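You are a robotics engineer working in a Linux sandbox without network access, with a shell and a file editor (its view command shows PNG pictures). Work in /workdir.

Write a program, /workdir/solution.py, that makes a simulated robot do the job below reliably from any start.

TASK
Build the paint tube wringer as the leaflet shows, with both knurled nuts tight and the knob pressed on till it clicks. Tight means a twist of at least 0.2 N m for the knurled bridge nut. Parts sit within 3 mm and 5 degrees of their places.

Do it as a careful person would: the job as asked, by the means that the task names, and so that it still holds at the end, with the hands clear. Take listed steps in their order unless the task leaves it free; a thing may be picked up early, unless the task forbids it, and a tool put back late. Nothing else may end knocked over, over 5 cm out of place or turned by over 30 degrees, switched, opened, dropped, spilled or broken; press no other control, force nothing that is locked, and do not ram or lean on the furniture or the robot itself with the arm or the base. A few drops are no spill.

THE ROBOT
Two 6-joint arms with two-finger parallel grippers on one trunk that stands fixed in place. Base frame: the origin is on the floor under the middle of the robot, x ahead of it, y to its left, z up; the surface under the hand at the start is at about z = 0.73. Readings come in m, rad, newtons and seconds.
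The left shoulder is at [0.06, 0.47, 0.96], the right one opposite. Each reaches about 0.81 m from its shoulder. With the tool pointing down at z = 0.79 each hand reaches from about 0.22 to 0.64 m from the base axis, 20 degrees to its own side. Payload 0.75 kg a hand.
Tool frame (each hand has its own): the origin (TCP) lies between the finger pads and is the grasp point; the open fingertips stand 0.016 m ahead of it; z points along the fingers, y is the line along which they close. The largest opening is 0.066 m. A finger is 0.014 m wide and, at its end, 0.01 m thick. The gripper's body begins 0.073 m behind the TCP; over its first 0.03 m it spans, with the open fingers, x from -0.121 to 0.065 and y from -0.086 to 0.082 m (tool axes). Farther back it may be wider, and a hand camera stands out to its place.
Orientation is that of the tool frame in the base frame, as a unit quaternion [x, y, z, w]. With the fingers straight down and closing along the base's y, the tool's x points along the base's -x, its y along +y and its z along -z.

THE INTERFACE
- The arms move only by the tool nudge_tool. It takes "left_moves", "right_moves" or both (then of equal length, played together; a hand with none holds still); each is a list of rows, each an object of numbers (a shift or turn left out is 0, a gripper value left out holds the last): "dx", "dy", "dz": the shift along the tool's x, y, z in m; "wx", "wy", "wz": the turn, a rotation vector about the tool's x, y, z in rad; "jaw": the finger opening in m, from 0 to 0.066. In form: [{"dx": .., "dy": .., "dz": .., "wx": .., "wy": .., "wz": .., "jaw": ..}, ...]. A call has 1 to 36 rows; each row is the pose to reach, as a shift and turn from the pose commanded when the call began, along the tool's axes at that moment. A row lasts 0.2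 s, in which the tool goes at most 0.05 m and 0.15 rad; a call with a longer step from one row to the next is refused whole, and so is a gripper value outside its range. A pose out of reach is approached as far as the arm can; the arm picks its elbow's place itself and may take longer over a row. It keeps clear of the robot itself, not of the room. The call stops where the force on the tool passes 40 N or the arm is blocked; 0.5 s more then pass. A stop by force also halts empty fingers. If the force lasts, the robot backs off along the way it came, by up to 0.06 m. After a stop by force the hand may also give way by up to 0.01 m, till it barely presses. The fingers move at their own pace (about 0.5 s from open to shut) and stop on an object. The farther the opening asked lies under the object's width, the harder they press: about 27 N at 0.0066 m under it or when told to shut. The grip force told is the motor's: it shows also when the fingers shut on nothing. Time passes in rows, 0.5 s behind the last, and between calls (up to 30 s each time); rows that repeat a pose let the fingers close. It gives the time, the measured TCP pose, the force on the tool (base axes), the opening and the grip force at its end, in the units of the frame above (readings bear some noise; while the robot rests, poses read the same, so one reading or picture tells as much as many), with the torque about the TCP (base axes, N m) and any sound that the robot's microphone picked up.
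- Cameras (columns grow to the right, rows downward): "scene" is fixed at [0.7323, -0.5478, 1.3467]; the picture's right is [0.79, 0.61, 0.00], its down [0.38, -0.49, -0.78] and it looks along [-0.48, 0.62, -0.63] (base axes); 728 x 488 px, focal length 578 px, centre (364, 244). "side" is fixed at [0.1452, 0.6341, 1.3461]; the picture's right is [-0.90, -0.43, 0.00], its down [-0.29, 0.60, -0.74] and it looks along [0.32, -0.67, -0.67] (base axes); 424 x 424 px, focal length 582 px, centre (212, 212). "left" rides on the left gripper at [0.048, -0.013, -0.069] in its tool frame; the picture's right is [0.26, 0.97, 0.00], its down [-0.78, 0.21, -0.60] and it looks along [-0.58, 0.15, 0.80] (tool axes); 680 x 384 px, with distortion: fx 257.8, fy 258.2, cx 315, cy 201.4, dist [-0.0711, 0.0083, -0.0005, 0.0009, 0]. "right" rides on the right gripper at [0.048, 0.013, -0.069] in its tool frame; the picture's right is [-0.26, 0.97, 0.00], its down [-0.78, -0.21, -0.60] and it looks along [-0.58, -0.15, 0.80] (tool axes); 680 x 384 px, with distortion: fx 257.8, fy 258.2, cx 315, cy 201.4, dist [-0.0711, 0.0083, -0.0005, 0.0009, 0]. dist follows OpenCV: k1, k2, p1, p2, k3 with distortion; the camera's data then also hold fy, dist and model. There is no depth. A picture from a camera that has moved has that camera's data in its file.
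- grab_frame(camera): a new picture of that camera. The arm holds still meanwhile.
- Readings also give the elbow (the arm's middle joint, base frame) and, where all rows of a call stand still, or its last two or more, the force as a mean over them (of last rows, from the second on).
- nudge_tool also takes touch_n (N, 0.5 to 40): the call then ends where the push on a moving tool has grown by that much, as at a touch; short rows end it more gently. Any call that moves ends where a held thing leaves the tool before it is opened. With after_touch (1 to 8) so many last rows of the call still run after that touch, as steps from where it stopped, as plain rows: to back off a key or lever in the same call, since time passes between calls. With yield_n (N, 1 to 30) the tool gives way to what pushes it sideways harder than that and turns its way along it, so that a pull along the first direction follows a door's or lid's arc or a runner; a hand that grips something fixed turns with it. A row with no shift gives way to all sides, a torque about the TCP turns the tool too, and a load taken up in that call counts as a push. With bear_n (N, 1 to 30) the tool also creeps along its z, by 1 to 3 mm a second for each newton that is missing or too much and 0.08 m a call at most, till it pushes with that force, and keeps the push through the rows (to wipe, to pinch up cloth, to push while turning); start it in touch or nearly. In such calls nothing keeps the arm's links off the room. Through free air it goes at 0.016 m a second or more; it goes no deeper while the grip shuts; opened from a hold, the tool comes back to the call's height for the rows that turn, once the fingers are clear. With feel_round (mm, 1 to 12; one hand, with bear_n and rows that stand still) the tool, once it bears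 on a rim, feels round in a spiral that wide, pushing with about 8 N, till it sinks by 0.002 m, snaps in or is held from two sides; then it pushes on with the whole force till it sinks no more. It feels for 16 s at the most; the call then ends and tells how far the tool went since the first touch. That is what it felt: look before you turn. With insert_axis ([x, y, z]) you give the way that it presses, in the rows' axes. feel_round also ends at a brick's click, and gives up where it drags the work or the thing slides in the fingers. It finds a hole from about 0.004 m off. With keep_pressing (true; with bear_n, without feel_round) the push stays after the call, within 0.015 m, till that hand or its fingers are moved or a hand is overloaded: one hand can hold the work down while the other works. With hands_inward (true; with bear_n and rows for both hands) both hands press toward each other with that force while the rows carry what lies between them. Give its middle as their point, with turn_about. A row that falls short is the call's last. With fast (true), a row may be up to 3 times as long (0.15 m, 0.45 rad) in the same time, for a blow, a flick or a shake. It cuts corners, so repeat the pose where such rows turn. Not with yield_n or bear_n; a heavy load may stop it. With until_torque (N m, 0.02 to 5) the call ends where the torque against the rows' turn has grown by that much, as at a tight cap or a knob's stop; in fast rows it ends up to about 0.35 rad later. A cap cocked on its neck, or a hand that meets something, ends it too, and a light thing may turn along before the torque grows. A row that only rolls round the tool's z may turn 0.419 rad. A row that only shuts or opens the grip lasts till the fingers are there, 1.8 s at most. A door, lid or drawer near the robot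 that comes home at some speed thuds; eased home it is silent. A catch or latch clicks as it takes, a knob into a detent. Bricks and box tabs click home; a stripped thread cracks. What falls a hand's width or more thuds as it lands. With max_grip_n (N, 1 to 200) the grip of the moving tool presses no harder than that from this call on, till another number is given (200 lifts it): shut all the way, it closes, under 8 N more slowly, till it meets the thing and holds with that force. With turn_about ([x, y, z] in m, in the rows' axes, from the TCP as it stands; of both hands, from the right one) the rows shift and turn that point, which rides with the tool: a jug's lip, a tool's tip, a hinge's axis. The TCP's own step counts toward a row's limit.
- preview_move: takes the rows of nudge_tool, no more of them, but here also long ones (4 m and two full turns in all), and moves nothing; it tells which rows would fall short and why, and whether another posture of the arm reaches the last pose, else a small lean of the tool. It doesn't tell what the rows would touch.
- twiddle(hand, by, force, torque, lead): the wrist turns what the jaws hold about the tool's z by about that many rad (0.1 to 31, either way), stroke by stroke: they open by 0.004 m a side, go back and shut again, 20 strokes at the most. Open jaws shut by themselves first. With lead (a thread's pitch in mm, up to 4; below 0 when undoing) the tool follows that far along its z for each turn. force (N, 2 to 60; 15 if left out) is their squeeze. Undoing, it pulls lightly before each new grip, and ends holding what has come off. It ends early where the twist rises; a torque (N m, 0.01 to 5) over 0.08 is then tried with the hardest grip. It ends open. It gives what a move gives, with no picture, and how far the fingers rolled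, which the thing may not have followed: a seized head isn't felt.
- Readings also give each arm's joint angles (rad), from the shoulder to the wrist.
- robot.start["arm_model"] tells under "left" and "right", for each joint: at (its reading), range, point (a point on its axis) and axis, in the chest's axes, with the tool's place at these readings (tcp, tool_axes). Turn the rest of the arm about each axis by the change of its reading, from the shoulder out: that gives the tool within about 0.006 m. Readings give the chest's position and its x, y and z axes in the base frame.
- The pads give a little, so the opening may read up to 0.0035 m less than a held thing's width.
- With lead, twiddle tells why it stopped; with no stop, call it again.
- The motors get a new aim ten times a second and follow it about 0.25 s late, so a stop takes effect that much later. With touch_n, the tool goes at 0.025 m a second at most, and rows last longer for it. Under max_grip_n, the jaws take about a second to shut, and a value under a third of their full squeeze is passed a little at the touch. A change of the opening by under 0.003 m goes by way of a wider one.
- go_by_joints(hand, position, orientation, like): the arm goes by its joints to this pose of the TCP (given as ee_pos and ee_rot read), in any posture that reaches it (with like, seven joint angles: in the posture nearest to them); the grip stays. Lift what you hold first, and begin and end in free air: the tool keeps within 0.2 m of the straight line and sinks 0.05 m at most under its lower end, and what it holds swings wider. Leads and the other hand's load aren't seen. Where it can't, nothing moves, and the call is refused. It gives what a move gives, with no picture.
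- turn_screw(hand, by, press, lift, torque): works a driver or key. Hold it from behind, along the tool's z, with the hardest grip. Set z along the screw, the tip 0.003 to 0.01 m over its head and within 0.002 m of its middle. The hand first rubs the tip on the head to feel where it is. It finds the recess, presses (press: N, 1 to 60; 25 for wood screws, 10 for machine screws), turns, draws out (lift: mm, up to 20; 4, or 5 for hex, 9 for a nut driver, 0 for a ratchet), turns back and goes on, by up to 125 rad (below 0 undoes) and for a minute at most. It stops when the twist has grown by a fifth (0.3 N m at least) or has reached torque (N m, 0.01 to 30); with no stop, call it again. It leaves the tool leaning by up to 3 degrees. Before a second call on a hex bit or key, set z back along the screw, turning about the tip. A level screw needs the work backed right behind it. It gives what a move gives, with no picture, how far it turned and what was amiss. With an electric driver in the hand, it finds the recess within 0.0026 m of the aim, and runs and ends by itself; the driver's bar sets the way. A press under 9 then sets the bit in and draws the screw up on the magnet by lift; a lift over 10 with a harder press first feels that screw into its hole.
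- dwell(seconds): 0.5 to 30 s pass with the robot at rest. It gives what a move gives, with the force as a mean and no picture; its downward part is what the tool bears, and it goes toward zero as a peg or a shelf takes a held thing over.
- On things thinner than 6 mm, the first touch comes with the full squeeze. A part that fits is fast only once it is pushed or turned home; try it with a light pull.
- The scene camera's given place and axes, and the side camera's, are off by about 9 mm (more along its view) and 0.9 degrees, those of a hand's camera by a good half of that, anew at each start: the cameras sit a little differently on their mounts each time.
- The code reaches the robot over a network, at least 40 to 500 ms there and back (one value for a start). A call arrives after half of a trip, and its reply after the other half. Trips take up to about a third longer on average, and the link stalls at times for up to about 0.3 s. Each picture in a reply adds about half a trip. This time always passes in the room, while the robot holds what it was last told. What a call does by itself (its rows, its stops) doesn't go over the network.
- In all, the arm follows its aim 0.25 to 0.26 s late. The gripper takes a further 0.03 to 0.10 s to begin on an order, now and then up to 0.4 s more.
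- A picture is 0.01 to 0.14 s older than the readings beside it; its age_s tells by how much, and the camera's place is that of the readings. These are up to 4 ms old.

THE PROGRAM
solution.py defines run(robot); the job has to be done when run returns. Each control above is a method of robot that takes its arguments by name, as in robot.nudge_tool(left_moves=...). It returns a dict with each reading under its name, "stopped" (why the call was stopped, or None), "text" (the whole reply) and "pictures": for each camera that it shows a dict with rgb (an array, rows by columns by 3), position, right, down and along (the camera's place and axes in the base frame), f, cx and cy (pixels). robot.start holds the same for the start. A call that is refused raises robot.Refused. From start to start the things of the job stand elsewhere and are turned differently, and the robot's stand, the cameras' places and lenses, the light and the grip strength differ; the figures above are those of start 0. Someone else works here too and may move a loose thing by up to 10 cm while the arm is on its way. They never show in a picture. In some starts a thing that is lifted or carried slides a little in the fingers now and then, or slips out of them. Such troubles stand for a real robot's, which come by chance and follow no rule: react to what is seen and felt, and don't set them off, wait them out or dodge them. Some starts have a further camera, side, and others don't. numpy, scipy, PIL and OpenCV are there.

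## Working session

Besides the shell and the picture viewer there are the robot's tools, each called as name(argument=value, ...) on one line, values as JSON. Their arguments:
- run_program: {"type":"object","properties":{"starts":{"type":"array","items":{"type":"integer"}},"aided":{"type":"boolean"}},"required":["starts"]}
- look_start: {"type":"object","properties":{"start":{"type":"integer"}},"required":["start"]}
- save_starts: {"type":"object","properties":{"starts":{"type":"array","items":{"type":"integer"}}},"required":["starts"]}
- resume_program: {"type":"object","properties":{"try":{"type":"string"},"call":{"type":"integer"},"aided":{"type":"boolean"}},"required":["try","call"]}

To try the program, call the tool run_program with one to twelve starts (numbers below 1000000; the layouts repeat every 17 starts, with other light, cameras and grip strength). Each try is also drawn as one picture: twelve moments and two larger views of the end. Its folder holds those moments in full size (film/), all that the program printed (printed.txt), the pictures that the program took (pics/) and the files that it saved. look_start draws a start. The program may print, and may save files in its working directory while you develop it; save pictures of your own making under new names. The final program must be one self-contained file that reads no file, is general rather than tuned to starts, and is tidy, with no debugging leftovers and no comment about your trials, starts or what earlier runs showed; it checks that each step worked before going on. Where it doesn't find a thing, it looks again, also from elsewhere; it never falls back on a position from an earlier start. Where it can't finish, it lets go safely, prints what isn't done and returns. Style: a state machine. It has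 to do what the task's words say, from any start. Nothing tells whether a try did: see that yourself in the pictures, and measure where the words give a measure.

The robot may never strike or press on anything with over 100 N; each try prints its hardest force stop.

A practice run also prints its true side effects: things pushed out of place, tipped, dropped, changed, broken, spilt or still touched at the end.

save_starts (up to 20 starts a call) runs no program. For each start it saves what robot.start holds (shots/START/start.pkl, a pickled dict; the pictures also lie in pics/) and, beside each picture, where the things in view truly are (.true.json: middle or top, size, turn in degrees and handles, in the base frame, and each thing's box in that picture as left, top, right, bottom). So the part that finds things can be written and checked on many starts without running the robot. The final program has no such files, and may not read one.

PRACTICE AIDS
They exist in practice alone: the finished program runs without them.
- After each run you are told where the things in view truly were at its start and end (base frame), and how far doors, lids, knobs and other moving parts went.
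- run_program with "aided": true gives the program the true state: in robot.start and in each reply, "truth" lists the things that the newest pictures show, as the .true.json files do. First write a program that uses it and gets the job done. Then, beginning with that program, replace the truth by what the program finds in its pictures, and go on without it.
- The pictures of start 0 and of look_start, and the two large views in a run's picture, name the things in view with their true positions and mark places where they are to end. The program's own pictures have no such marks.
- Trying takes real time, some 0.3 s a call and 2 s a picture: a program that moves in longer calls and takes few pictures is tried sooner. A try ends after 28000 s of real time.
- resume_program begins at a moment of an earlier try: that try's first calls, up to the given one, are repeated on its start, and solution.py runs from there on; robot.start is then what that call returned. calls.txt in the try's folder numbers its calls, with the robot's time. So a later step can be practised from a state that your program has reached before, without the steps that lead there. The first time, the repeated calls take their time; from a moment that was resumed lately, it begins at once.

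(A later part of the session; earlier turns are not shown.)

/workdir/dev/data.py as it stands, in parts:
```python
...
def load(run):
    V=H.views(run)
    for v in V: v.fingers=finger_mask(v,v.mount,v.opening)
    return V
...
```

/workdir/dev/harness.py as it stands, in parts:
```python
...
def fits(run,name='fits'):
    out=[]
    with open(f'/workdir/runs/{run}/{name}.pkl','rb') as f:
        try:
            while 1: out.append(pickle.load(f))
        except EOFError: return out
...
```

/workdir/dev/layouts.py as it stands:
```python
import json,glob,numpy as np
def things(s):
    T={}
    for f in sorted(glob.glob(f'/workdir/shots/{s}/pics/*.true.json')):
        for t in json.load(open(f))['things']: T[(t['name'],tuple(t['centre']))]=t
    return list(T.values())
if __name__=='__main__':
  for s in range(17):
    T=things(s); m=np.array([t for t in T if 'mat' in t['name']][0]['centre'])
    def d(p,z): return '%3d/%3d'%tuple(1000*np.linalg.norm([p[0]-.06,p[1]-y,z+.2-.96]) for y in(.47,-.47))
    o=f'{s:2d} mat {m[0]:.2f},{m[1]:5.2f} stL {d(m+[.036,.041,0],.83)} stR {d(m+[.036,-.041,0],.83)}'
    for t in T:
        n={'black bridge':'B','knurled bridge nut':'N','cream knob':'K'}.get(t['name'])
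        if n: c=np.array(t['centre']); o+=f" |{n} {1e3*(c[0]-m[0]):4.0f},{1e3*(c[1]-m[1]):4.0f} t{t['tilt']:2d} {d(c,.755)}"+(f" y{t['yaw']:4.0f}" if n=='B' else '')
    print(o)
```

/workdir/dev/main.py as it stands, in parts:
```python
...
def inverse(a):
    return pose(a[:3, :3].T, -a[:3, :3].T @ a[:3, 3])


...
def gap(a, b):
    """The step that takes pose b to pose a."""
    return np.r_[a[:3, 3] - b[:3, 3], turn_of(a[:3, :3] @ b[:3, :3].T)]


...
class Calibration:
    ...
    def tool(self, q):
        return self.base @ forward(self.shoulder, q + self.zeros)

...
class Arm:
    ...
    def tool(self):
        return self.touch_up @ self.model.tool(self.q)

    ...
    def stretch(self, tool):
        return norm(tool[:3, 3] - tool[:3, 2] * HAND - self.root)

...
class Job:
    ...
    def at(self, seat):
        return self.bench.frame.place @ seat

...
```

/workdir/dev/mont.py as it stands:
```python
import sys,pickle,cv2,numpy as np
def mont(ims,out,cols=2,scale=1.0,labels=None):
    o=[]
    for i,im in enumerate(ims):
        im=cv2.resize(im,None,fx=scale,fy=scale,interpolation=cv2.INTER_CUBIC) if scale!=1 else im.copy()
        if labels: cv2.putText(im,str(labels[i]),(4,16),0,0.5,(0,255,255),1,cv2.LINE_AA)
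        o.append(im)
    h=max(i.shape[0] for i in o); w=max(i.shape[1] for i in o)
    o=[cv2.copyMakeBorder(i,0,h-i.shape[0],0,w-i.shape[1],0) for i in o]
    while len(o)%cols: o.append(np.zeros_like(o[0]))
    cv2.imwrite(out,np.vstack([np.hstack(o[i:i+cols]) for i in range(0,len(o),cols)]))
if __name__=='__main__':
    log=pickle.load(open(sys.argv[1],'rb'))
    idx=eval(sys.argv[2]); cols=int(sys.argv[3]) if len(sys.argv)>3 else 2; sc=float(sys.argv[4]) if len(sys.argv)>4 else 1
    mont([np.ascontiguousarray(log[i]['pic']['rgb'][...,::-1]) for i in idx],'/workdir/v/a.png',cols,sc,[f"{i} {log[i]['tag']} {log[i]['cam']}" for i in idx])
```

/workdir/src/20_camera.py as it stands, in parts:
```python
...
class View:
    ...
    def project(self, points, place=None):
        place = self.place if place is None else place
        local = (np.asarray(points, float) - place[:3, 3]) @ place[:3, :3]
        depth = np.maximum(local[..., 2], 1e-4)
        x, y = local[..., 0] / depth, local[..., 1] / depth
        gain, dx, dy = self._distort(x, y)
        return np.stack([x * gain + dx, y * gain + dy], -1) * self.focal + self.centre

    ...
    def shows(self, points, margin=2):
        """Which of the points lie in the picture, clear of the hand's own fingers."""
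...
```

View /workdir/v/a.png

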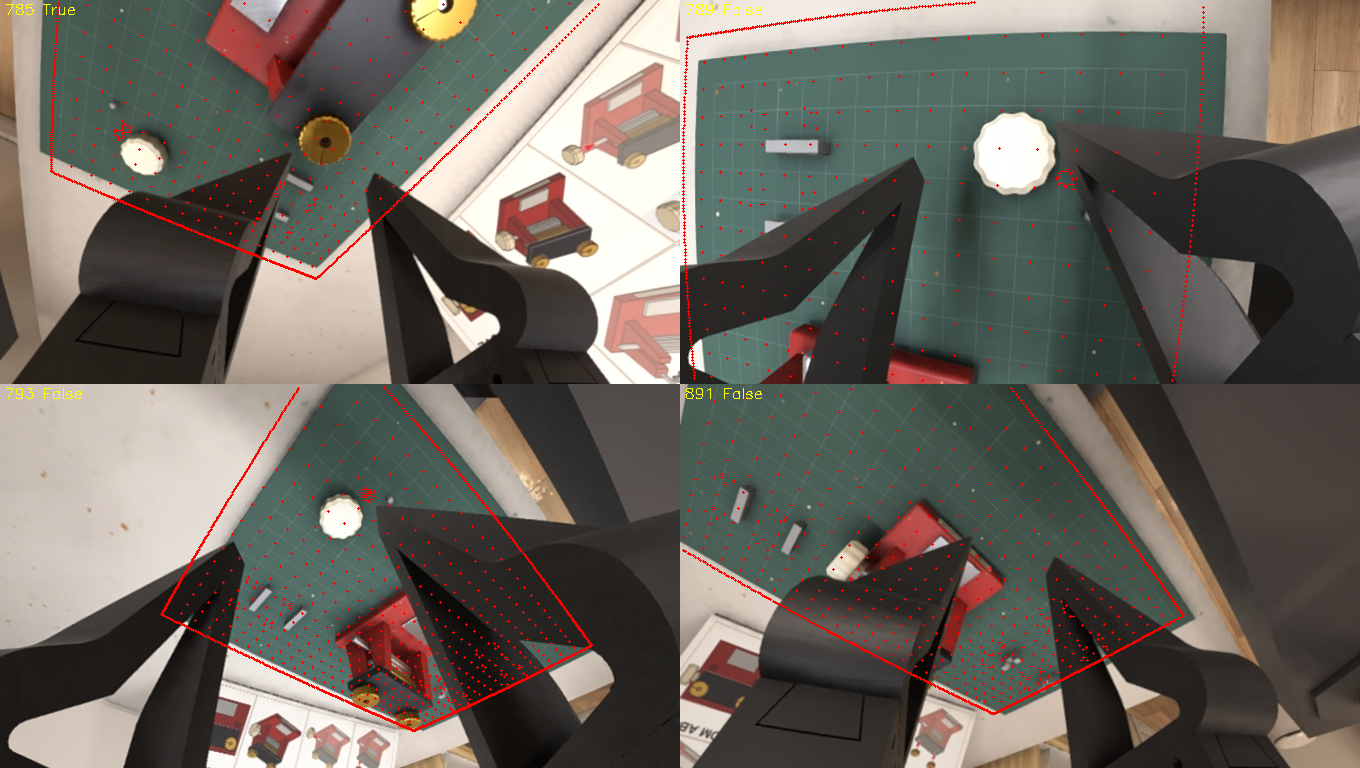

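```bash
cd /workdir/dev; awk '$1>=477 && $1<=785' ../runs/041_start64/log.txt | grep -v -E "settle|slide" | cut -c1-120 | head -75; ls ../runs/041_start64/views | tr '\n' ' '
```

```text
477 load right nut [-0.2 0.1 0.1|-0.4 -0.3 -0.0] 0.735 0.0264
477 frame [0.3 0.2 -0.0|0.0 -0.0 -0.1] 0.585
490   wiggle
492   wiggle
494   wiggle
496   wiggle
498   wiggle
500   wiggle
503 load right nut [-1.1 -0.3 -1.8|0.4 -9.3 -0.0] 0.733 0.0264
503 frame [0.0 0.3 -0.1|-0.0 -0.0 0.0] 0.598
503 threaded [-1.15 -6.38 9.87] 8.26
505 load right nut [-0.5 -0.1 0.4|0.5 -1.3 0.0] 0.675 0.0264
505 frame [0.2 -0.4 -0.0|0.0 -0.0 -0.0] 0.658
518 load right nut [-0.2 0.0 0.1|0.3 -1.2 0.0] 0.685 0.0264
518 frame [0.0 -0.1 -0.0|0.0 -0.0 -0.0] 0.662
518 threaded [-0.703 0.601 6.08] 1.24
519 == state 519 run_nut_down right nut t=990.6
519 arc 41 0
521 stroke 5.4 5.44 [0.4 -7.3 2.7|-1.1 -0.9 -0.6] 26 0.06 False
532 stroke 5.4 4.58 [-7.7 2.1 0.7|1.7 1.1 -0.5] 25.7 0.12 False
533 frame [-2.4 2.0 0.0|0.0 0.0 -3.2] 0.403
533 measure right nut [0.0 -0.3 -2.5|0.0 0.0 0.0] 0.292
541 stroke 5.4 1.22 [-0.1 -1.9 -0.1|0.1 0.0 0.0] 25.9 0.07 False
550 stroke 2.03 0.902 [0.6 -1.4 0.2|-0.4 -0.3 0.1] 26.1 0.07 False
551 stroke 2.16 0.881 [0.3 -1.5 0.3|-0.5 -0.3 -0.2] 26.1 0.05 False
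552 stroke 2.29 0.859 [0.2 -1.6 0.3|-0.5 -0.3 0.3] 26.1 0.08 False
553 stroke 2.43 0.838 [-0.7 -0.8 1.4|-0.2 -0.0 -0.1] 26.1 0.04 False
554 stroke 2.57 0.816 [-0.7 -1.0 1.3|-0.3 -0.1 0.4] 26.1 0.04 False
555 stroke 2.7 0.795 [-0.8 -1.1 1.3|-0.2 -0.1 -0.2] 26.1 0.05 False
556 stroke 2.84 0.773 [-1.0 -1.2 1.3|-0.3 -0.2 0.1] 26.1 0.07 False
557 stroke 2.97 0.752 [-1.1 -1.2 1.2|-0.3 -0.1 -0.0] 26.1 0.09 False
558 stroke 3.11 0.73 [-1.2 -1.2 1.2|-0.2 -0.3 -0.3] 26.1 0.1 False
559 stroke 3.24 0.709 [-1.4 -1.0 1.3|-0.3 -0.2 -0.1] 26.1 0.07 False
560 stroke 3.38 0.687 [-1.5 -1.1 1.4|-0.3 -0.2 -0.2] 26.1 0.07 False
561 stroke 3.51 0.666 [-1.7 -1.2 1.3|-0.2 -0.1 0.1] 26.1 0.08 False
562 stroke 3.65 0.644 [-1.8 -1.3 1.2|-0.3 -0.2 -0.3] 26.1 0.06 False
563 stroke 3.78 0.623 [-1.9 -1.1 1.2|-0.2 -0.1 -0.1] 26.1 0.11 False
564 stroke 3.92 0.601 [-2.0 -0.9 1.4|-0.1 -0.1 -0.0] 26.1 0.08 False
565 stroke 4.05 0.58 [-2.1 -0.4 1.8|-0.0 0.0 -0.4] 26.1 0.11 False
566 stroke 4.19 0.558 [-2.1 -0.1 2.0|0.1 -0.0 -0.1] 26.1 0.05 False
567 stroke 4.32 0.537 [-2.1 -0.3 1.8|-0.0 0.1 0.0] 26.1 0.07 False
568 stroke 4.46 0.515 [-2.3 -1.2 1.4|-0.1 0.0 -0.3] 26.4 0.07 False
569 frame [1.8 -2.5 0.0|-0.0 0.0 0.2] 0.636
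569 measure right nut [-0.0 0.2 3.1|-0.1 0.0 -0.0] 0.709
578 stroke 0.135 0.494 [-0.0 0.1 -0.1|0.1 0.1 -0.1] 25.7 0.07 False
579 stroke 0.27 0.473 [-0.2 0.1 -0.0|0.2 0.0 0.2] 25.7 0.11 False
580 stroke 0.405 0.451 [0.0 -0.1 -0.0|0.1 -0.0 -0.1] 25.7 0.07 False
581 stroke 0.54 0.43 [-0.1 -0.1 -0.0|0.1 -0.0 -0.1] 25.7 0.04 False
582 stroke 0.675 0.408 [-0.0 -0.1 -0.1|0.0 -0.0 0.1] 25.7 0.06 False
583 stroke 0.81 0.387 [-0.1 -0.2 -0.0|0.2 -0.1 0.1] 25.7 0.04 False
584 stroke 0.945 0.365 [-0.2 -0.1 -0.0|0.1 -0.0 -0.0] 25.7 0.03 False
585 stroke 1.08 0.344 [-0.5 -0.1 -0.0|0.1 0.1 -0.0] 25.7 0.09 False
586 stroke 1.21 0.322 [-0.3 -0.4 0.0|0.1 -0.1 -0.0] 25.7 0.08 False
587 stroke 1.35 0.301 [-0.3 -0.3 -0.1|0.1 -0.0 -0.2] 25.7 0.05 False
588 stroke 1.49 0.279 [-0.4 -0.4 -0.1|0.1 -0.1 -0.2] 25.7 0.05 False
589 stroke 1.62 0.258 [-0.4 -0.2 -0.0|0.1 -0.1 -0.1] 25.7 0.1 False
590 stroke 1.76 0.236 [-0.5 -0.2 -0.0|0.0 -0.1 0.2] 25.7 0.04 False
591 stroke 1.89 0.215 [-0.6 -0.2 0.0|0.1 -0.1 -0.1] 25.7 0.09 False
592 stroke 2.03 0.193 [-0.5 -0.2 0.0|0.1 -0.0 -0.1] 25.7 0.07 False
593 stroke 2.16 0.172 [-0.5 -0.1 -0.0|0.2 0.1 0.0] 25.7 0.09 False
594 stroke 2.29 0.15 [-0.6 -0.1 -0.0|0.1 0.0 -0.1] 25.7 0.06 False
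595 stroke 2.43 0.129 [-0.5 -0.0 0.0|0.1 0.0 -0.2] 25.7 0.04 False
596 stroke 2.57 0.107 [-0.5 -0.1 0.0|0.1 0.0 0.2] 25.7 0.08 False
597 stroke 2.7 0.0858 [-0.5 0.0 0.1|0.2 0.1 0.1] 25.7 0.07 False
598 stroke 2.84 0.0643 [-0.4 -0.1 -0.0|0.1 -0.0 -0.1] 25.7 0.08 False
599 stroke 2.97 0.0428 [-0.5 0.0 0.0|0.1 0.0 0.2] 25.7 0.04 False
600 stroke 3.11 0.0213 [-0.5 0.1 0.0|0.1 0.0 0.0] 25.7 0.1 False
601 stroke 3.24 -0.000185 [-0.4 0.1 0.0|0.0 0.0 -0.1] 25.9 0.03 False
602 stroke 3.38 -0.0217 [-0.5 0.1 0.1|0.0 0.0 -0.0] 25.9 0.07 False
603 stroke 3.51 -0.0432 [-0.4 0.4 -0.1|-0.0 0.1 0.2] 25.9 0.07 False
604 stroke 3.65 -0.0646 [-0.4 0.4 -0.2|0.1 0.2 -0.0] 25.9 0.05 False
605 stroke 3.78 -0.0861 [-0.3 0.4 -0.1|0.0 0.0 0.3] 25.9 0.04 False
606 stroke 3.92 -0.108 [-0.4 0.4 -0.2|0.0 0.1 0.3] 25.9 0.06 False
607 stroke 4.05 -0.129 [-0.3 0.3 -0.2|0.0 0.0 0.2] 25.9 0.09 False
608 stroke 4.19 -0.151 [-0.2 0.3 -0.1|0.1 0.1 -0.1] 25.9 0.07 False
0005.pkl 0007.pkl 0009.pkl 0011.pkl 0013.pkl 0015.pkl 0017.pkl 0019.pkl 0021.pkl 0023.pkl 0025.pkl 0027.pkl 0029.pkl 0032.pkl 0034.pkl 0036.pkl 0039.pkl 0041.pkl 0043.pkl 0045.pkl 0047.pkl 0049.pkl 0051.pkl 0053.pkl 0055.pkl 0057.pkl 0059.pkl 0061.pkl 0063.pkl 0066.pkl 0068.pkl 0070.pkl 0073.pkl 0079.pkl 0082.pkl 0105.pkl 0109.pkl 0112.pkl 0118.pkl 0121.pkl 0147.pkl 0151.pkl 0156.pkl 0164.pkl 0167.pkl 0177.pkl 0184.pkl 0191.pkl 0193.pkl 0195.pkl 0198.pkl 0200.pkl 0202.pkl 0205.pkl 0207.pkl 0209.pkl 0212.pkl 0214.pkl 0216.pkl 0220.pkl 0229.pkl 0233.pkl 0253.pkl 0257.pkl 0260.pkl 0266.pkl 0270.pkl 0284.pkl 0297.pkl 0318.pkl 0337.pkl 0383.pkl 0399.pkl 0418.pkl 0435.pkl 0439.pkl 0461.pkl 0473.pkl 0477.pkl 0503.pkl 0505.pkl 0518.pkl 0533.pkl 0569.pkl 0618.pkl 0667.pkl 0714.pkl 0748.pkl 0764.pkl 0781.pkl 0785.pkl 0789.pkl 0793.pkl 0802.pkl 0811.pkl 0821.pkl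 0823.pkl 0826.pkl 0866.pkl 0877.pkl 0880.pkl 0882.pkl 0884.pkl 0887.pkl 0889.pkl 0891.pkl 
```

```bash
cd /workdir/dev; awk '$1>=477 && $1<=533' ../runs/041_start64/log.txt | grep -E "settle|slide" | cut -c1-100; grep -E "^(519|52[0-9]|53[0-2]) " ../runs/041_start64/replies.txt | sed -E 's/left_//g; s/\| joint angles.*//' | cut -c1-260; cat > mo.py <<'X'
from data import *
ims=[]
for c in eval(sys.argv[2]):
    v=H.load(f'/workdir/runs/{sys.argv[1]}/views/{c:04d}.pkl')
    im=np.ascontiguousarray(v.rgb[...,::-1]); v.fingers=np.zeros((384,680),bool)
    pts=np.concatenate([np.linspace([sx*.17,-.26,0],[sx*.17,.26,0],200) for sx in(-1,1)]+[np.linspace([-.17,sy*.26,0],[.17,sy*.26,0],200) for sy in(-1,1)]+[FIXTURES.corners])
    for p in v.project(pts[v.shows(pts)]): cv2.circle(im,tuple(p.round().astype(int)),1,(0,0,255),-1)
    cv2.putText(im,f'{c} {v.located}',(4,14),0,.5,(0,255,255)); ims.append(im)
mont(ims,'/workdir/v/a.png',2)
X
python3 mo.py 041_start64 "[477,518,533,569]"
```

```text
478 slide 18.3 [-0.431 -0.609 15.8] [4.4 -4.3 -1.2]
478   settle [0.438 0.604 0] 0.746
479 slide 16.3 [-0.321 -0.181 15.1] [0 -0.3 -0.3]
479   settle [0.323 0.178 0] 0.369
480 slide 14.3 [-0.22 -0.483 14.2] [1.1 -1 -0.3]
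480   settle [0.226 0.48 0] 0.53
481 slide 12.3 [-0.000493 -0.813 13.7] [1.2 -1.2 0.7]
481   settle [0.0098 0.813 0] 0.813
482   settle [0.845 0.172 2.09] 0.862
483   settle [0.945 0.171 2.29] 0.961
484   settle [-0.708 -0.885 2.8] 1.13
485 slide 10.3 [0.779 0.739 10.7] [-0.1 0.1 0.4]
485   settle [-0.787 -0.73 0] 1.07
486   settle [-0.788 -0.529 0.2] 0.949
487   settle [-0.172 -0.464 0.298] 0.495
488 slide 8.3 [0.457 -0.0897 10.2] [1.6 0.1 0.3]
488   settle [-0.456 0.0949 0] 0.466
489 slide 6.3 [0.353 0.0106 9.69] [-1.1 1.6 4.9]
490 slide 4.3 [0.355 -0.0898 9.69] [-1.4 2 6.7]
492 slide 3.3 [0.75 -1.7 9.43] [-2.9 4.3 5.4]
494 slide 2.3 [0.306 -3.73 9.09] [-1.1 0.1 8.8]
496 slide 1.3 [0.393 -3.88 9.06] [0.5 -1 8.5]
498 slide 0.3 [-0.0752 -3.66 8.89] [-1.3 -0.3 10.6]
500 slide -0.7 [-0.32 -5.88 8.05] [1.2 -1.5 9.8]
502 slide -1.7 [-0.648 -6.41 8.12] [0.7 -1.7 9.4]
506 slide 18.3 [-0.548 0.238 17] [3.7 -4.6 -1.2]
506   settle [0.545 -0.244 0] 0.597
507 slide 14.8 [-0.632 0.863 16.1] [-1.7 1.4 0.1]
507   settle [0.622 -0.87 0] 1.07
508 slide 12.8 [-0.17 0.352 15.5] [-1.1 0.7 0.5]
508   settle [0.166 -0.354 0] 0.391
509 slide 10.8 [0.21 0.445 13.7] [-0.9 0.6 0.9]
509   settle [-0.215 -0.443 0] 0.492
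510 slide 8.8 [0.786 0.0477 13.2] [0.1 -0.3 1]
510   settle [-0.786 -0.0388 0] 0.787
511   settle [-0.781 -0.137 0.299] 0.793
512   settle [-0.129 0.0955 1.22] 0.161
513 slide 6.8 [0.444 -0.43 11.6] [0.1 -0.6 -0.1]
513   settle [-0.439 0.435 0] 0.618
514   settle [0.466 -0.564 1.67] 0.732
515   settle [0.97 -1.34 2.78] 1.66
516   settle [0.804 -0.916 2.9] 1.22
517 slide 4.8 [-0.818 1.4 6.18] [-2.4 2.7 1]
525   settle [0.834 1.65 -6.79] 1.85
526   settle [-1.51 0.192 -3.88] 1.52
527   settle [0.855 -0.873 1.07] 1.22
528   settle [0.244 0.356 1.28] 0.431
519 nudge_tool {'moves': 2} clock: 990.6 | ee_pos: [0.4259, 0.0404, 0.8473] | contact_force: [0.7, 0.5, -0.3] | ft_torque: [0.0, 0.0, -0.01] | gripper_width: 0.0264 | gripper_force: 32.4 
520 nudge_tool {'moves': 36} clock: 998.5 | ee_pos: [0.421, 0.0287, 0.8455] | contact_force: [8.0, -10.9, -2.2] | ft_torque: [0.27, 0.1, 0.04] | gripper_width: 0.026 | gripper_force: 33.4 
521 nudge_tool {'moves': 7} clock: 1000.5 | ee_pos: [0.422, 0.0307, 0.8474] | contact_force: [8.2, -12.3, -3.7] | mean force: [8.68, -12.51, -4.95] | ft_torque: [-0.15, -0.14, 0.06] | gripper_width: 0.026 | gripper_force: 32.7 
522 nudge_tool {'moves': 2} clock: 1001.5 | ee_pos: [0.4219, 0.0303, 0.847] | contact_force: [3.2, -5.4, -3.0] | ft_torque: [0.35, -0.04, 0.06] | gripper_width: 0.026 | gripper_force: 32.7 
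523 nudge_tool {'moves': 3} clock: 1002.9 | ee_pos: [0.4219, 0.0303, 0.847] | contact_force: [2.5, -2.3, -0.4] | mean force: [2.15, -3.0, -0.94] | ft_torque: [0.03, 0.01, -0.04] | gripper_width: 0.0395 | gripper_force: 0.1 
524 nudge_tool {'moves': 36} clock: 1010.7 | ee_pos: [0.4247, 0.0334, 0.8512] | contact_force: [-0.8, 1.2, 1.0] | ft_torque: [-0.01, 0.04, -0.02] | gripper_width: 0.0395 | gripper_force: 0.1 
525 nudge_tool {'moves': 6} clock: 1012.5 | ee_pos: [0.4245, 0.0338, 0.8508] | contact_force: [-1.2, 2.1, 0.5] | ft_torque: [0.01, 0.04, -0.04] | gripper_width: 0.0395 | gripper_force: 0.1 
526 nudge_tool {'moves': 2} clock: 1013.5 | ee_pos: [0.4269, 0.0353, 0.8479] | contact_force: [-0.9, 0.4, -0.3] | ft_torque: [0.0, -0.01, -0.02] | gripper_width: 0.0395 | gripper_force: 0.1 
527 nudge_tool {'moves': 2} clock: 1014.5 | ee_pos: [0.4246, 0.0362, 0.8429] | contact_force: [-3.3, 4.2, 0.6] | ft_torque: [-0.01, -0.03, -0.02] | gripper_width: 0.0395 | gripper_force: 0.0 
528 nudge_tool {'moves': 2} clock: 1015.5 | ee_pos: [0.4252, 0.035, 0.8427] | contact_force: [-3.5, 5.0, -0.4] | ft_torque: [-0.06, -0.03, -0.04] | gripper_width: 0.0395 | gripper_force: 0.0 
529 nudge_tool {'moves': 3} clock: 1016.9 | ee_pos: [0.423, 0.0331, 0.8427] | contact_force: [-1.9, 2.7, 3.2] | mean force: [-2.7, 3.67, 1.31] | ft_torque: [-0.1, 0.13, -0.04] | gripper_width: 0.0258 | gripper_force: 32.3 
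530 nudge_tool {'moves': 2} clock: 1017.9 | ee_pos: [0.4228, 0.0333, 0.8428] | contact_force: [-2.6, 3.0, -4.9] | ft_torque: [-0.11, -0.05, 0.0] | gripper_width: 0.0258 | gripper_force: 33.3 
531 nudge_tool {'moves': 36} clock: 1025.8 | ee_pos: [0.4162, 0.0318, 0.8426] | contact_force: [-7.4, 8.2, 9.2] | ft_torque: [0.17, 0.14, 0.17] | gripper_width: 0.0257 | gripper_force: 33.3 
532 nudge_tool {'moves': 7} clock: 1027.8 | ee_pos: [0.4174, 0.034, 0.8425] | contact_force: [-9.8, 11.9, 6.1] | mean force: [-10.45, 12.64, 6.0] | ft_torque: [0.04, 0.08, 0.12] | gripper_width: 0.0257 | gripper_force: 33.0 
```

View /workdir/v/a.png

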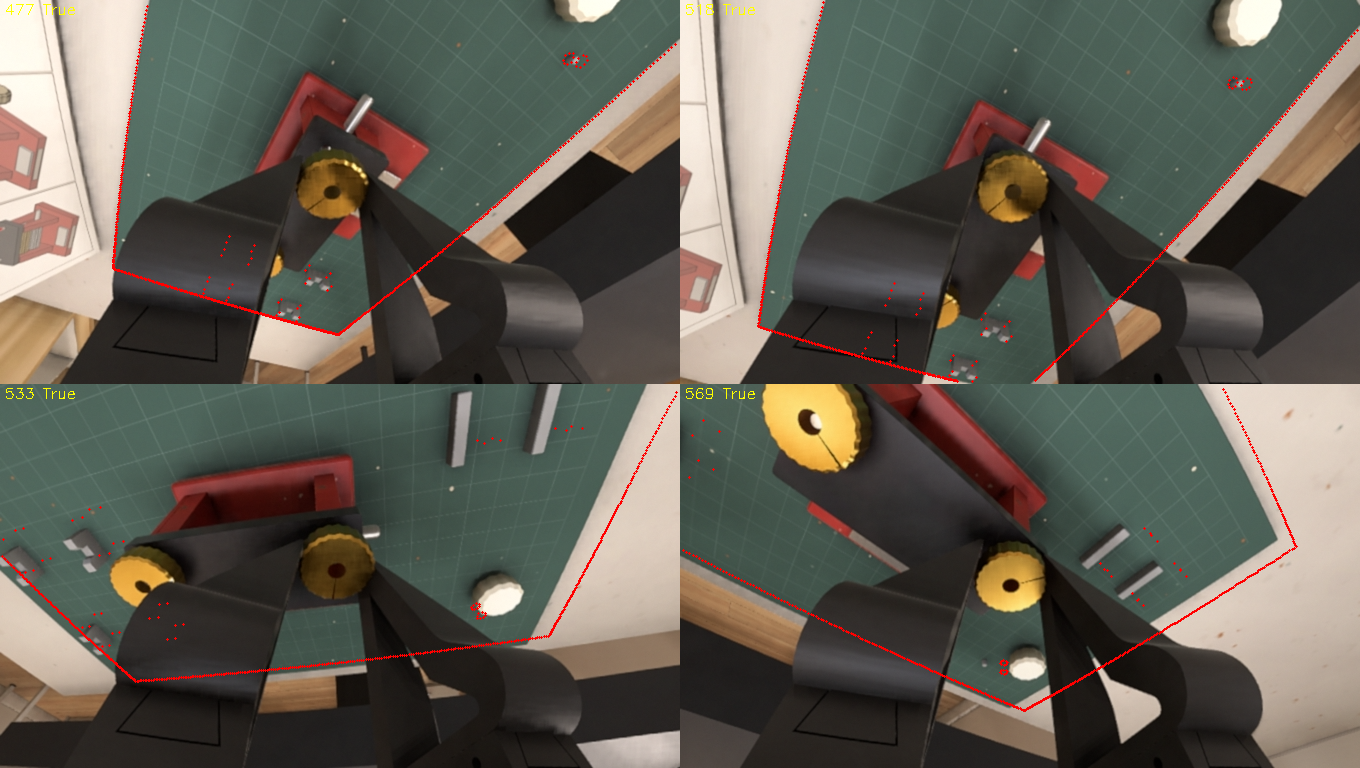

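```bash
cd /workdir/dev; cat > st.py <<'X'
from data import *
import main
run,state=sys.argv[1],int(sys.argv[2]); calls=eval(sys.argv[3])
job=H.load(f'/workdir/runs/{run}/state_{state}.pkl'); arm=job.turner.arm; axis=job.at(job.part.seat)
print('axis',H.fmt(axis),'touch_up',H.fmt(gap(arm.touch_up,np.eye(4))),'zeros',np.degrees(arm.model.zeros),'stretch',arm.stretch(arm.tool))
for m in H.fits(run,'moves'):
    if m['n'] in calls:
        rel=lambda q:inverse(axis)@arm.touch_up@arm.model.tool(q)
        print(m['n'],'ways',m['ways'],'sag/db',(m['lag'].T*1e3).round(0).tolist())
        for c in m['cmd'][::max(1,len(m['cmd'])//8)].tolist()+[m['cmd'][-1]]: print('   cmd',(np.array(c)*1e3).round(0).astype(int),H.fmt(rel(np.array(c)-m['lag'][:,0])))
        print('   aim',(m['aim']*1e3).round(0).astype(int),H.fmt(rel(m['aim']))); print('   q  ',(m['q']*1e3).round(0).astype(int),H.fmt(rel(m['q'])),m['force'])
X
python3 st.py 041_start64 519 "[517,519,521,530,532]"; grep stroke ../runs/041_start64/log.txt | head -5
```

```text
axis <37.3,-40.8,83.0 y-1 t0> touch_up [-0.6 0.5 0.5|0.0 -0.0 0.0] zeros [-0.3 -0.2  0.4  3.4  1.4 -0.9] stretch 0.5285195162265837
517 ways [ 1.  1.  1. -1. -1.  1.] sag/db [[0.0, -30.0, -1.0, 1.0, -5.0, 3.0], [7.0, 11.0, 5.0, 2.0, 2.0, 3.0]]
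   cmd [ -805   708  1206  -188  1004 -2576] <-0.7,5.5,14.9 y-75 t11>
   cmd [ -805   708  1206  -188  1004 -2576] <-0.7,5.5,14.9 y-75 t11>
   cmd [ -805   708  1206  -188  1004 -2576] <-0.7,5.5,14.9 y-75 t11>
   aim [ -812   727  1202  -178  1015 -2582] <-1.1,3.1,22.2 y-75 t11>
   q   [ -809   723  1207  -187  1019 -2580] <-1.8,4.5,23.6 y-75 t11> [-2.4  2.7  1. ]
519 ways [0. 0. 0. 0. 0. 0.] sag/db [[0.0, -30.0, -1.0, 1.0, -5.0, 3.0], [7.0, 11.0, 5.0, 2.0, 2.0, 3.0]]
   cmd [ -809   696  1200  -186  1016 -2578] <-1.6,3.6,22.9 y-75 t11>
   cmd [ -809   696  1200  -186  1016 -2578] <-1.6,3.6,22.9 y-75 t11>
   cmd [ -809   696  1200  -186  1016 -2578] <-1.6,3.6,22.9 y-75 t11>
   aim [ -809   727  1201  -187  1021 -2581] <-1.6,3.6,22.9 y-75 t11>
   q   [ -809   723  1206  -187  1020 -2580] <-1.7,4.4,23.8 y-75 t11> [ 0.7  0.5 -0.3]
521 ways [ 1. -1.  1. -1. -1.  1.] sag/db [[0.0, -30.0, -1.0, 1.0, -5.0, 3.0], [7.0, 11.0, 5.0, 2.0, 2.0, 3.0]]
   cmd [ -793   716  1177  -213  1046 -2422] <1.2,6.9,19.2 y-82 t11>
   cmd [ -765   816   987  -270  1256 -1725] <4.2,6.7,19.1 y-121 t11>
   cmd [ -786   968   695  -235  1520 -1102] <1.4,0.4,18.8 y-160 t12>
   cmd [-822 1215  205 -146 1846 -494] <1.2,-2.1,18.6 y161 t12>
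   cmd [-870 1216  205  -19 1855  160] <-2.2,-2.5,17.9 y122 t12>
   cmd [-913 1025  551   87 1627  786] <-2.1,-7.4,28.0 y84 t11>
   cmd [-934  853  886  141 1350 1398] <-5.2,-6.2,27.8 y45 t11>
   cmd [-908  729 1122  115 1109 2060] <-2.0,0.9,27.5 y7 t12>
   cmd [-874  673 1227   23  986 2661] <-2.0,3.5,27.5 y-24 t12>
   cmd [-874  673 1227   23  986 2661] <-2.0,3.5,27.5 y-24 t12>
   aim [-881  715 1223   25  993 2655] <-4.5,1.4,22.9 y-24 t11>
   q   [-888  716 1215   25  975 2655] <-4.0,-5.9,25.6 y-25 t13> [  8.7 -12.5  -5. ]
530 ways [0. 0. 0. 0. 0. 0.] sag/db [[-1.0, -25.0, -4.0, 2.0, -3.0, 2.0], [7.0, 13.0, 5.0, 2.0, 1.0, 3.0]]
   cmd [ -855   861   886   -65  1341 -2665] <-2.3,-2.3,21.2 y-76 t0>
   cmd [ -855   861   886   -65  1341 -2665] <-2.3,-2.3,21.2 y-76 t0>
   cmd [ -855   861   886   -65  1341 -2665] <-2.3,-2.3,21.2 y-76 t0>
   aim [ -854   886   891   -67  1344 -2667] <-2.3,-2.3,21.2 y-76 t0>
   q   [ -854   885   893   -67  1343 -2667] <-2.5,-2.1,21.3 y-76 t0> [-2.6  3.  -4.9]
532 ways [-1.  1. -1. -1.  1.  1.] sag/db [[-1.0, -25.0, -4.0, 2.0, -3.0, 2.0], [7.0, 13.0, 5.0, 2.0, 1.0, 3.0]]
   cmd [ -856   845   898   -62  1337 -2527] <-2.4,-1.6,26.7 y-83 t0>
   cmd [ -863   836   917   -57  1328 -1853] <-5.7,-1.9,26.6 y-123 t0>
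   cmd [ -847   828   931   -53  1317 -1177] <1.0,4.9,26.5 y-160 t1>
   cmd [-843  826  935  -52 1310 -499] <2.9,5.8,26.4 y161 t1>
   cmd [-840  856  917  -59 1308  180] <4.4,4.9,15.3 y122 t0>
   cmd [-839  865  900  -64 1316  858] <5.5,3.5,15.2 y84 t0>
   cmd [-840  874  882  -69 1326 1533] <5.4,1.3,15.1 y45 t0>
   cmd [-856  880  870  -72 1336 2206] <-1.7,-5.3,14.9 y5 t1>
   cmd [-859  881  870  -72 1341 2743] <-3.4,-5.7,14.9 y-25 t1>
   cmd [-859  881  870  -72 1341 2743] <-3.4,-5.7,14.9 y-25 t1>
   aim [-851  894  880  -72 1343 2737] <-0.0,-3.3,20.4 y-25 t0>
   q   [-860  895  875  -67 1380 2734] <-7.8,-1.3,21.1 y-25 t2> [-10.4  12.6   6. ]
287 stroke 5.4 5.44 [0.2 0.1 0.0|0.2 0.3 0.2] 25.8 0.07 False
296 stroke 5.4 4.58 [0.5 0.3 0.1|0.2 0.2 0.3] 25.6 0.07 False
306 stroke 5.4 3.71 [-0.3 0.5 0.2|0.2 0.2 0.3] 26.2 0.1 False
317 stroke 5.4 2.85 [0.3 0.5 -0.0|0.4 0.1 0.5] 26.2 0.07 False
326 stroke 5.4 1.81 [0.3 0.4 0.3|0.1 0.0 0.3] 25.4 0.07 False
```

```bash
cd /workdir/runs; echo 61; awk '$1>=430 && $1<=500' 041_start61/log.txt | grep -v -E "settle|slide" | cut -c1-110 | head -24; echo 58;  awk '$1>=202 && $1<=286' 041_start58/log.txt | grep -v -E "settle|candid" | cut -c1-110 | head -70
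```

```text
61
432 measure right nut [-0.3 -1.8 0.1|-0.2 -0.1 0.0] 0.663
436 at grip right nut [0.5 0.0 0.1|-0.0 0.1 0.2] [-2.3 3.9 0.8]
439 load right nut [-0.3 0.1 0.6|-0.1 -1.0 0.0] 0.683 0.0262
442 load right nut [-0.0 0.0 0.0|-0.1 0.4 -0.0] 0.684 0.0262
442 frame [0.4 -0.4 0.0|0.0 0.0 -0.3] 0.582
449 load right nut [0.3 -0.1 -0.4|0.1 -0.4 -0.0] 0.749 0.0262
449 frame [0.1 0.1 -0.0|0.0 -0.0 -0.1] 0.539
449 threaded [-0.536 0.528 5.8] 0.66
450 == state 450 run_nut_down right nut t=958.8
450 arc 41 0
452 stroke 5.4 5.44 [1.1 0.2 -0.3|-0.2 -0.3 0.6] 26.2 0.06 False
466 stroke 5.4 4.58 [-0.8 -0.6 0.3|-0.3 -0.1 0.3] 25.9 0.08 False
467 frame [-2.2 0.4 0.1|-0.0 0.0 -1.1] 0.505
467 measure right nut [0.4 -0.3 -1.4|0.0 0.1 0.0] 0.7
477 stroke 5.4 2.33 [-0.1 -1.6 -0.4|-0.3 -0.2 -0.1] 25.8 0.08 False
486 stroke 5.4 1.48 [-0.2 -0.7 -0.1|-0.4 -0.3 0.1] 26.4 0.05 False
487 frame [-0.3 -0.3 0.1|0.0 0.0 -0.3] 0.516
487 measure right nut [0.4 -0.3 0.1|0.0 0.1 0.0] 0.721
497 stroke 3.51 0.917 [2.2 -0.8 0.2|-0.7 -0.7 0.4] 26.5 0.1 False
58
202 frame [-0.0 0.1 -0.1|-0.0 -0.0 0.0] 0.664
202 measure brass roller [-0.4 -0.8 0.3|0.1 0.1 -0.2] 0.629
202 == state 202 lower_in bridge t=420.6
202 plan 1.57 right <18.0,-164.2,25.6 y-78 t16> <26.8,-1.5,91.8 y-90 t8>
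205 measure bridge [0.2 0.5 -0.5|0.9 -0.9 0.3] 0.6
208 at grip bridge [-0.0 -0.7 0.2|-0.0 -0.0 -0.2] [0.2 -1.4 4.2]
211 load bridge [-0.8 -1.0 3.3|1.6 -0.8 -1.1] 0.452 0.0461
214 load bridge [0.5 0.2 -0.2|-0.4 2.5 1.1] 0.537 0.0461
214 frame [0.0 0.1 -0.0|-0.0 -0.0 -0.2] 0.737
215 slide 27.3 [-1.89 -1.44 20.7] [5.1 5 -1.9]
217 slide 25.3 [1.29 -0.743 20.3] [1.6 1.2 -1.6]
221 slide 23.3 [0.529 1.4 19.7] [2 0.5 -0.6]
225 slide 21.3 [0.827 0.609 18.6] [2.2 1.3 -0.4]
226 slide 19.3 [1.18 1.02 18.5] [1.8 1.8 0.4]
226   wiggle
228 slide 18.3 [2.7 -1.4 17.3] [-1.1 -0.8 -0.1]
228   wiggle
230 slide 17.3 [1.39 0.439 15.9] [0.6 2.3 0.2]
230   wiggle
232 slide 16.3 [1.1 0.0978 15] [-0.1 -0.9 -0.2]
232   wiggle
234 slide 15.3 [1.08 0.196 13.4] [1.7 0.4 0.4]
235 slide 13.3 [1.28 0.444 13.2] [1.4 0.8 -0.1]
235   wiggle
237 slide 12.3 [0.986 0.196 10.3] [-1 -0.6 -1.1]
238 slide 10.3 [0.988 0.297 10.3] [0.4 -1.1 0.7]
238   wiggle
240 slide 9.3 [0.98 0.639 9.88] [-2.3 -2.6 2.3]
240   wiggle
242 slide 8.3 [0.917 1.16 8.71] [-0.6 -1.7 7.6]
242   wiggle
244 slide 7.3 [0.814 1.16 8.61] [0.3 0.7 3.1]
244   wiggle
246 slide 6.3 [0.856 1.69 7.14] [-1.5 -1.7 1.6]
246   wiggle
248 slide 5.3 [0.525 1.86 6.28] [-1.7 -0.6 2]
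248   wiggle
250 slide 4.3 [0.708 1.85 5.29] [0.4 0.5 3]
250   wiggle
252 slide 3.3 [0.477 1.84 3.69] [-0.6 -0.9 0.7]
252   wiggle
254 slide 2.3 [0.707 1.87 2.03] [2.6 0.9 4.3]
254   wiggle
256 slide 1.3 [0.528 1.73 0.994] [-1.7 -2 0.4]
257 load bridge [-0.1 -0.1 -2.8|0.1 1.9 0.2] 0.598 0.0459
257 frame [0.2 0.1 -0.1|-0.0 0.0 -0.5] 0.603
257 threaded [-0.0908 0.742 3.62] 0.957
259 load bridge [-0.1 0.0 -0.2|-0.4 -0.5 0.3] 0.588 0.0459
259 frame [-2.6 -4.9 -0.0|0.0 -0.0 -0.5] 0.597
260 slide 27.3 [-0.176 1.53 32.1] [4.4 3 -1.9]
262 slide 23.8 [-0.663 0.89 27.9] [0.5 -0.5 -0.1]
264 slide 20.3 [-0.589 -0.519 23] [-0.2 0 -0.2]
267 slide 18.3 [0.764 0.552 20.6] [0.2 1.1 0.8]
269 slide 16.3 [-0.283 -0.139 18] [2 0.7 0]
270 slide 14.3 [-0.0467 -0.307 16.9] [0.3 1 -0.4]
271 slide 12.3 [-0.0707 -0.313 15.7] [0.2 0.2 0.8]
272 slide 10.3 [-0.741 -1.18 11.1] [-1.9 -1.1 -0.2]
274 slide 6.8 [-0.889 -0.561 8.67] [-1.9 -0.7 -0.1]
276 slide 3.3 [-0.741 -0.507 6.26] [-2.3 -3.5 3.1]
277 slide -0.2 [-0.569 -0.464 5.36] [-3 -3.6 3.3]
278 slide -2.2 [-0.473 -0.284 2.11] [-3.5 -3.4 4.4]
279 slide -4.2 [-0.376 -0.282 1.91] [-4.5 -5.3 5.8]
279   wiggle
281 slide -5.2 [-0.396 -0.0822 -1.51] [-6.4 -6.3 4.8]
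282 load bridge [-0.1 0.3 -1.9|-2.3 -0.4 0.5] 0.61 0.0458
282 frame [-1.5 -2.1 -0.1|-0.0 -0.0 -0.4] 0.551
282 threaded [0.11 0.736 0.776] 1.74
286 frame [-0.2 -0.5 -0.0|0.0 -0.0 0.4] 0.669
286 measure bridge [0.5 0.7 -0.2|-0.2 0.0 -0.2] 0.629
286 == state 286 start_nut left nut t=581.1
```

```bash
cd /workdir/runs; awk '$1>=497 && $1<=760' 041_start61/log.txt | grep -v -E "settle|candid" | awk '$2!="stroke" || NR%6==0' | cut -c1-120 | head -90
```

```text
510 stroke 0.675 0.809 [0.9 0.2 -0.1|0.1 -0.1 0.4] 26 0.09 False
516 stroke 1.48 0.681 [1.3 -0.3 -0.2|-0.2 -0.4 0.3] 26.3 0.05 False
522 stroke 2.29 0.552 [1.0 -1.1 -0.1|-0.3 -0.2 -0.1] 25.9 0.06 False
528 stroke 3.11 0.423 [0.4 -1.2 -0.2|-0.3 -0.1 0.0] 25.9 0.05 False
534 stroke 3.92 0.294 [-0.1 -1.2 0.0|-0.1 0.1 0.3] 25.8 0.04 False
540 stroke 4.72 0.165 [-0.5 -1.1 0.0|-0.0 0.1 -0.0] 25.8 0.04 False
546 frame [-0.8 -0.4 0.2|0.0 0.0 -0.7] 0.513
546 measure right nut [0.3 -0.3 0.0|0.0 0.1 0.0] 0.707
557 stroke 0.675 -0.05 [0.7 0.5 -0.0|0.1 0.1 0.3] 26.4 0.03 False
563 stroke 1.48 -0.179 [0.7 0.7 -0.1|-0.1 -0.2 -0.1] 26.4 0.08 False
569 stroke 2.29 -0.308 [0.4 -0.3 0.1|-0.1 -0.2 0.4] 26.4 0.07 False
575 stroke 3.11 -0.437 [0.7 -0.8 -0.3|-0.2 -0.1 0.2] 26.4 0.04 False
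581 stroke 3.92 -0.566 [-0.8 -1.0 -0.4|-0.2 -0.1 -0.0] 25.9 0.03 False
584 frame [-1.5 -1.0 0.1|-0.0 0.0 -2.1] 0.809
584 measure right nut [-0.1 -0.0 1.2|-0.0 -0.0 -0.0] 0.696
594 stroke 0.27 -0.652 [0.1 0.0 -0.1|-0.1 -0.1 0.4] 25.6 0.05 False
600 stroke 1.08 -0.781 [0.2 -0.4 -0.2|-0.1 -0.4 0.3] 25.6 0.06 False
606 stroke 1.89 -0.909 [-0.6 -1.0 -0.5|-0.3 -0.3 0.4] 25.6 0.06 False
609 frame [-2.4 -1.5 -0.0|-0.0 0.0 -1.4] 0.58
609 measure right nut [0.1 0.1 -0.9|-0.0 -0.0 0.0] 0.678
618 stroke 0.27 -0.995 [-0.1 0.1 -0.1|-0.3 -0.2 0.6] 26 0.06 False
624 stroke 1.08 -1.12 [-0.3 0.2 -0.1|-0.2 -0.2 0.2] 26 0.06 False
630 frame [-1.4 -0.9 -0.1|-0.0 -0.0 -1.5] 0.547
630 measure right nut [-0.0 0.2 -0.1|-0.0 -0.0 0.0] 0.694
630 == state 630 tighten_nut right nut t=1294.3
645 stroke 0.24 -0.0382 [0.4 -0.2 0.0|-0.2 -0.2 0.5] 26.2 0.14 False
651 stroke 0.6 -0.0955 [-0.6 0.5 0.4|-0.2 -0.1 0.7] 26 0.29 True
652 frame [-0.1 -0.2 -0.0|0.0 0.0 -0.6] 0.733
652 measure right nut [0.0 -0.0 -0.2|-0.0 0.0 0.0] 0.695
664 stroke 0.24 -0.0382 [-0.1 0.2 0.0|-0.2 0.2 0.8] 26.5 0.22 True
670 stroke 0.6 -0.0955 [0.2 -0.0 -0.0|-0.2 0.1 0.8] 26.1 0.24 True
671 frame [0.0 -0.0 -0.0|0.0 0.0 -0.1] 0.723
671 measure right nut [0.0 -0.0 -0.2|-0.0 0.0 0.0] 0.668
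675 frame [0.0 0.1 -0.0|-0.0 0.0 0.1] 0.723
675 measure right nut [-0.2 0.4 0.2|-0.1 -0.2 -0.0] 0.567
675 == state 675 press_on knob t=1357.8
675 plan 1.76 right <-61.1,-305.8,15.1 y135 t35> <-1.1,-84.9,44.2 y-78 t56>
679 measure knob [0.4 -1.1 -0.6|0.0 0.4 -0.7] 0.384
688 at grip knob [-1.4 0.1 -1.3|-0.2 0.3 0.0] [-1.2 0.1 -1.3]
691 load knob [-1.9 0.1 0.4|-0.1 -1.4 -0.0] 0.286 0.0363
694 load knob [0.0 0.3 -2.4|-0.4 -4.3 0.0] 0.43 0.0363
694 frame [0.1 1.3 -0.2|-0.0 0.0 0.1] 0.644
697 load knob [-0.3 -0.1 1.4|0.0 1.7 -0.0] 0.561 0.0363
697 frame [-1.1 -2.6 -0.2|-0.0 0.0 0.7] 0.62
698 slide 22.5 [-2.71 -22.1 -2.14] [-0.2 -0.2 0.3]
700 slide 19 [2.76 -17.5 2.55] [-2.8 -3.8 0.6]
702 slide 17 [1.16 -17.6 1.26] [-2.9 -4.4 1.6]
706 slide 15 [-1.08 -16.7 -1.43] [-3.3 -4.2 2]
709 slide 13 [0.284 -13.4 0.248] [-2.4 -3.5 0.3]
710 slide 11 [0.948 -11.6 1.19] [-3.2 -5.3 2]
712 slide 9 [2.09 -11.6 -1.43] [-7.4 -11.8 3.9]
714 slide 7 [3.23 -11.4 -2.1] [-8.5 -13.8 5.3]
715 slide 5 [3.95 -10.7 -3.07] [-9.6 -14.5 4.6]
715   wiggle
717 slide 4 [5.77 -10.4 -4.33] [-5.4 -10.6 2.1]
717   wiggle
719 slide 3 [8.03 -10.1 -5.35] [-3.5 -8.3 0.5]
719   wiggle
721 slide 2 [4.95 -8.69 -7.54] [-4.6 -8.9 1]
721   wiggle
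723 slide 1 [4.96 -8.19 -7.44] [-3.4 -7.2 1]
723   wiggle
725 slide 8.67e-16 [5.15 -7.21 -7.36] [-5.5 -10.8 0.5]
725   wiggle
727 slide -1 [5.22 -5.4 -7.19] [-2.2 -6.8 0]
727   wiggle
729 slide -2 [5.61 -5.1 -6.3] [-4.4 -9 1.6]
729   wiggle
731 slide -3 [5.5 -4.11 -6.65] [-2.7 -5.4 2]
731   wiggle
733 slide -4 [3.89 -3.15 -7.86] [-5.8 -10.8 1.1]
734 load knob [-0.5 -0.2 0.1|0.3 -1.5 0.0] 0.554 0.0363
734 frame [4.7 1.9 0.4|0.1 -0.0 3.7] 0.644
734 threaded [-3.37 -7.18 -8.31] 4.03
736 load knob [0.0 -0.0 -0.0|0.0 -0.1 0.0] 0.527 0.0363
736 frame [0.5 3.5 -0.1|-0.0 0.0 1.0] 0.653
737 slide 22.5 [1.01 -24.3 -0.245] [-3.8 -4.6 0.9]
738 slide 19 [-0.0243 -18.7 0.714] [-4.2 -4.6 1.9]
741 slide 17 [0.344 -16.9 0.53] [-5.3 -4.8 2.6]
745 slide 15 [0.964 -15.7 -0.693] [-4.1 -4.7 1.5]
749 slide 13 [0.778 -13.2 -0.907] [-3.3 -4.1 1.6]
751 slide 11 [-0.283 -11.3 0.179] [-5 -4.5 1.6]
752 slide 9 [0.305 -9.89 0.542] [-5.4 -4.7 1.2]
753 slide 7 [-0.162 -6.8 0.729] [-2 -3.1 1]
754 slide 3.5 [-0.0647 -5.33 0.981] [-1.7 -3 -1]
755 !! right hand out of reach, approached as far as the arm can: row 1 (row 1: joint 2 at its end (1 is at the shoulder
755 TROUBLE a pose was out of reach
755 == state 755 recover knob t=1517.1
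758 lay knob 18.1 <-105.0,-75.0,-0.0 y-150 t0>
760 load knob [0.2 0.1 -1.3|-0.1 -1.4 0.0] 0.511 0.0363
```

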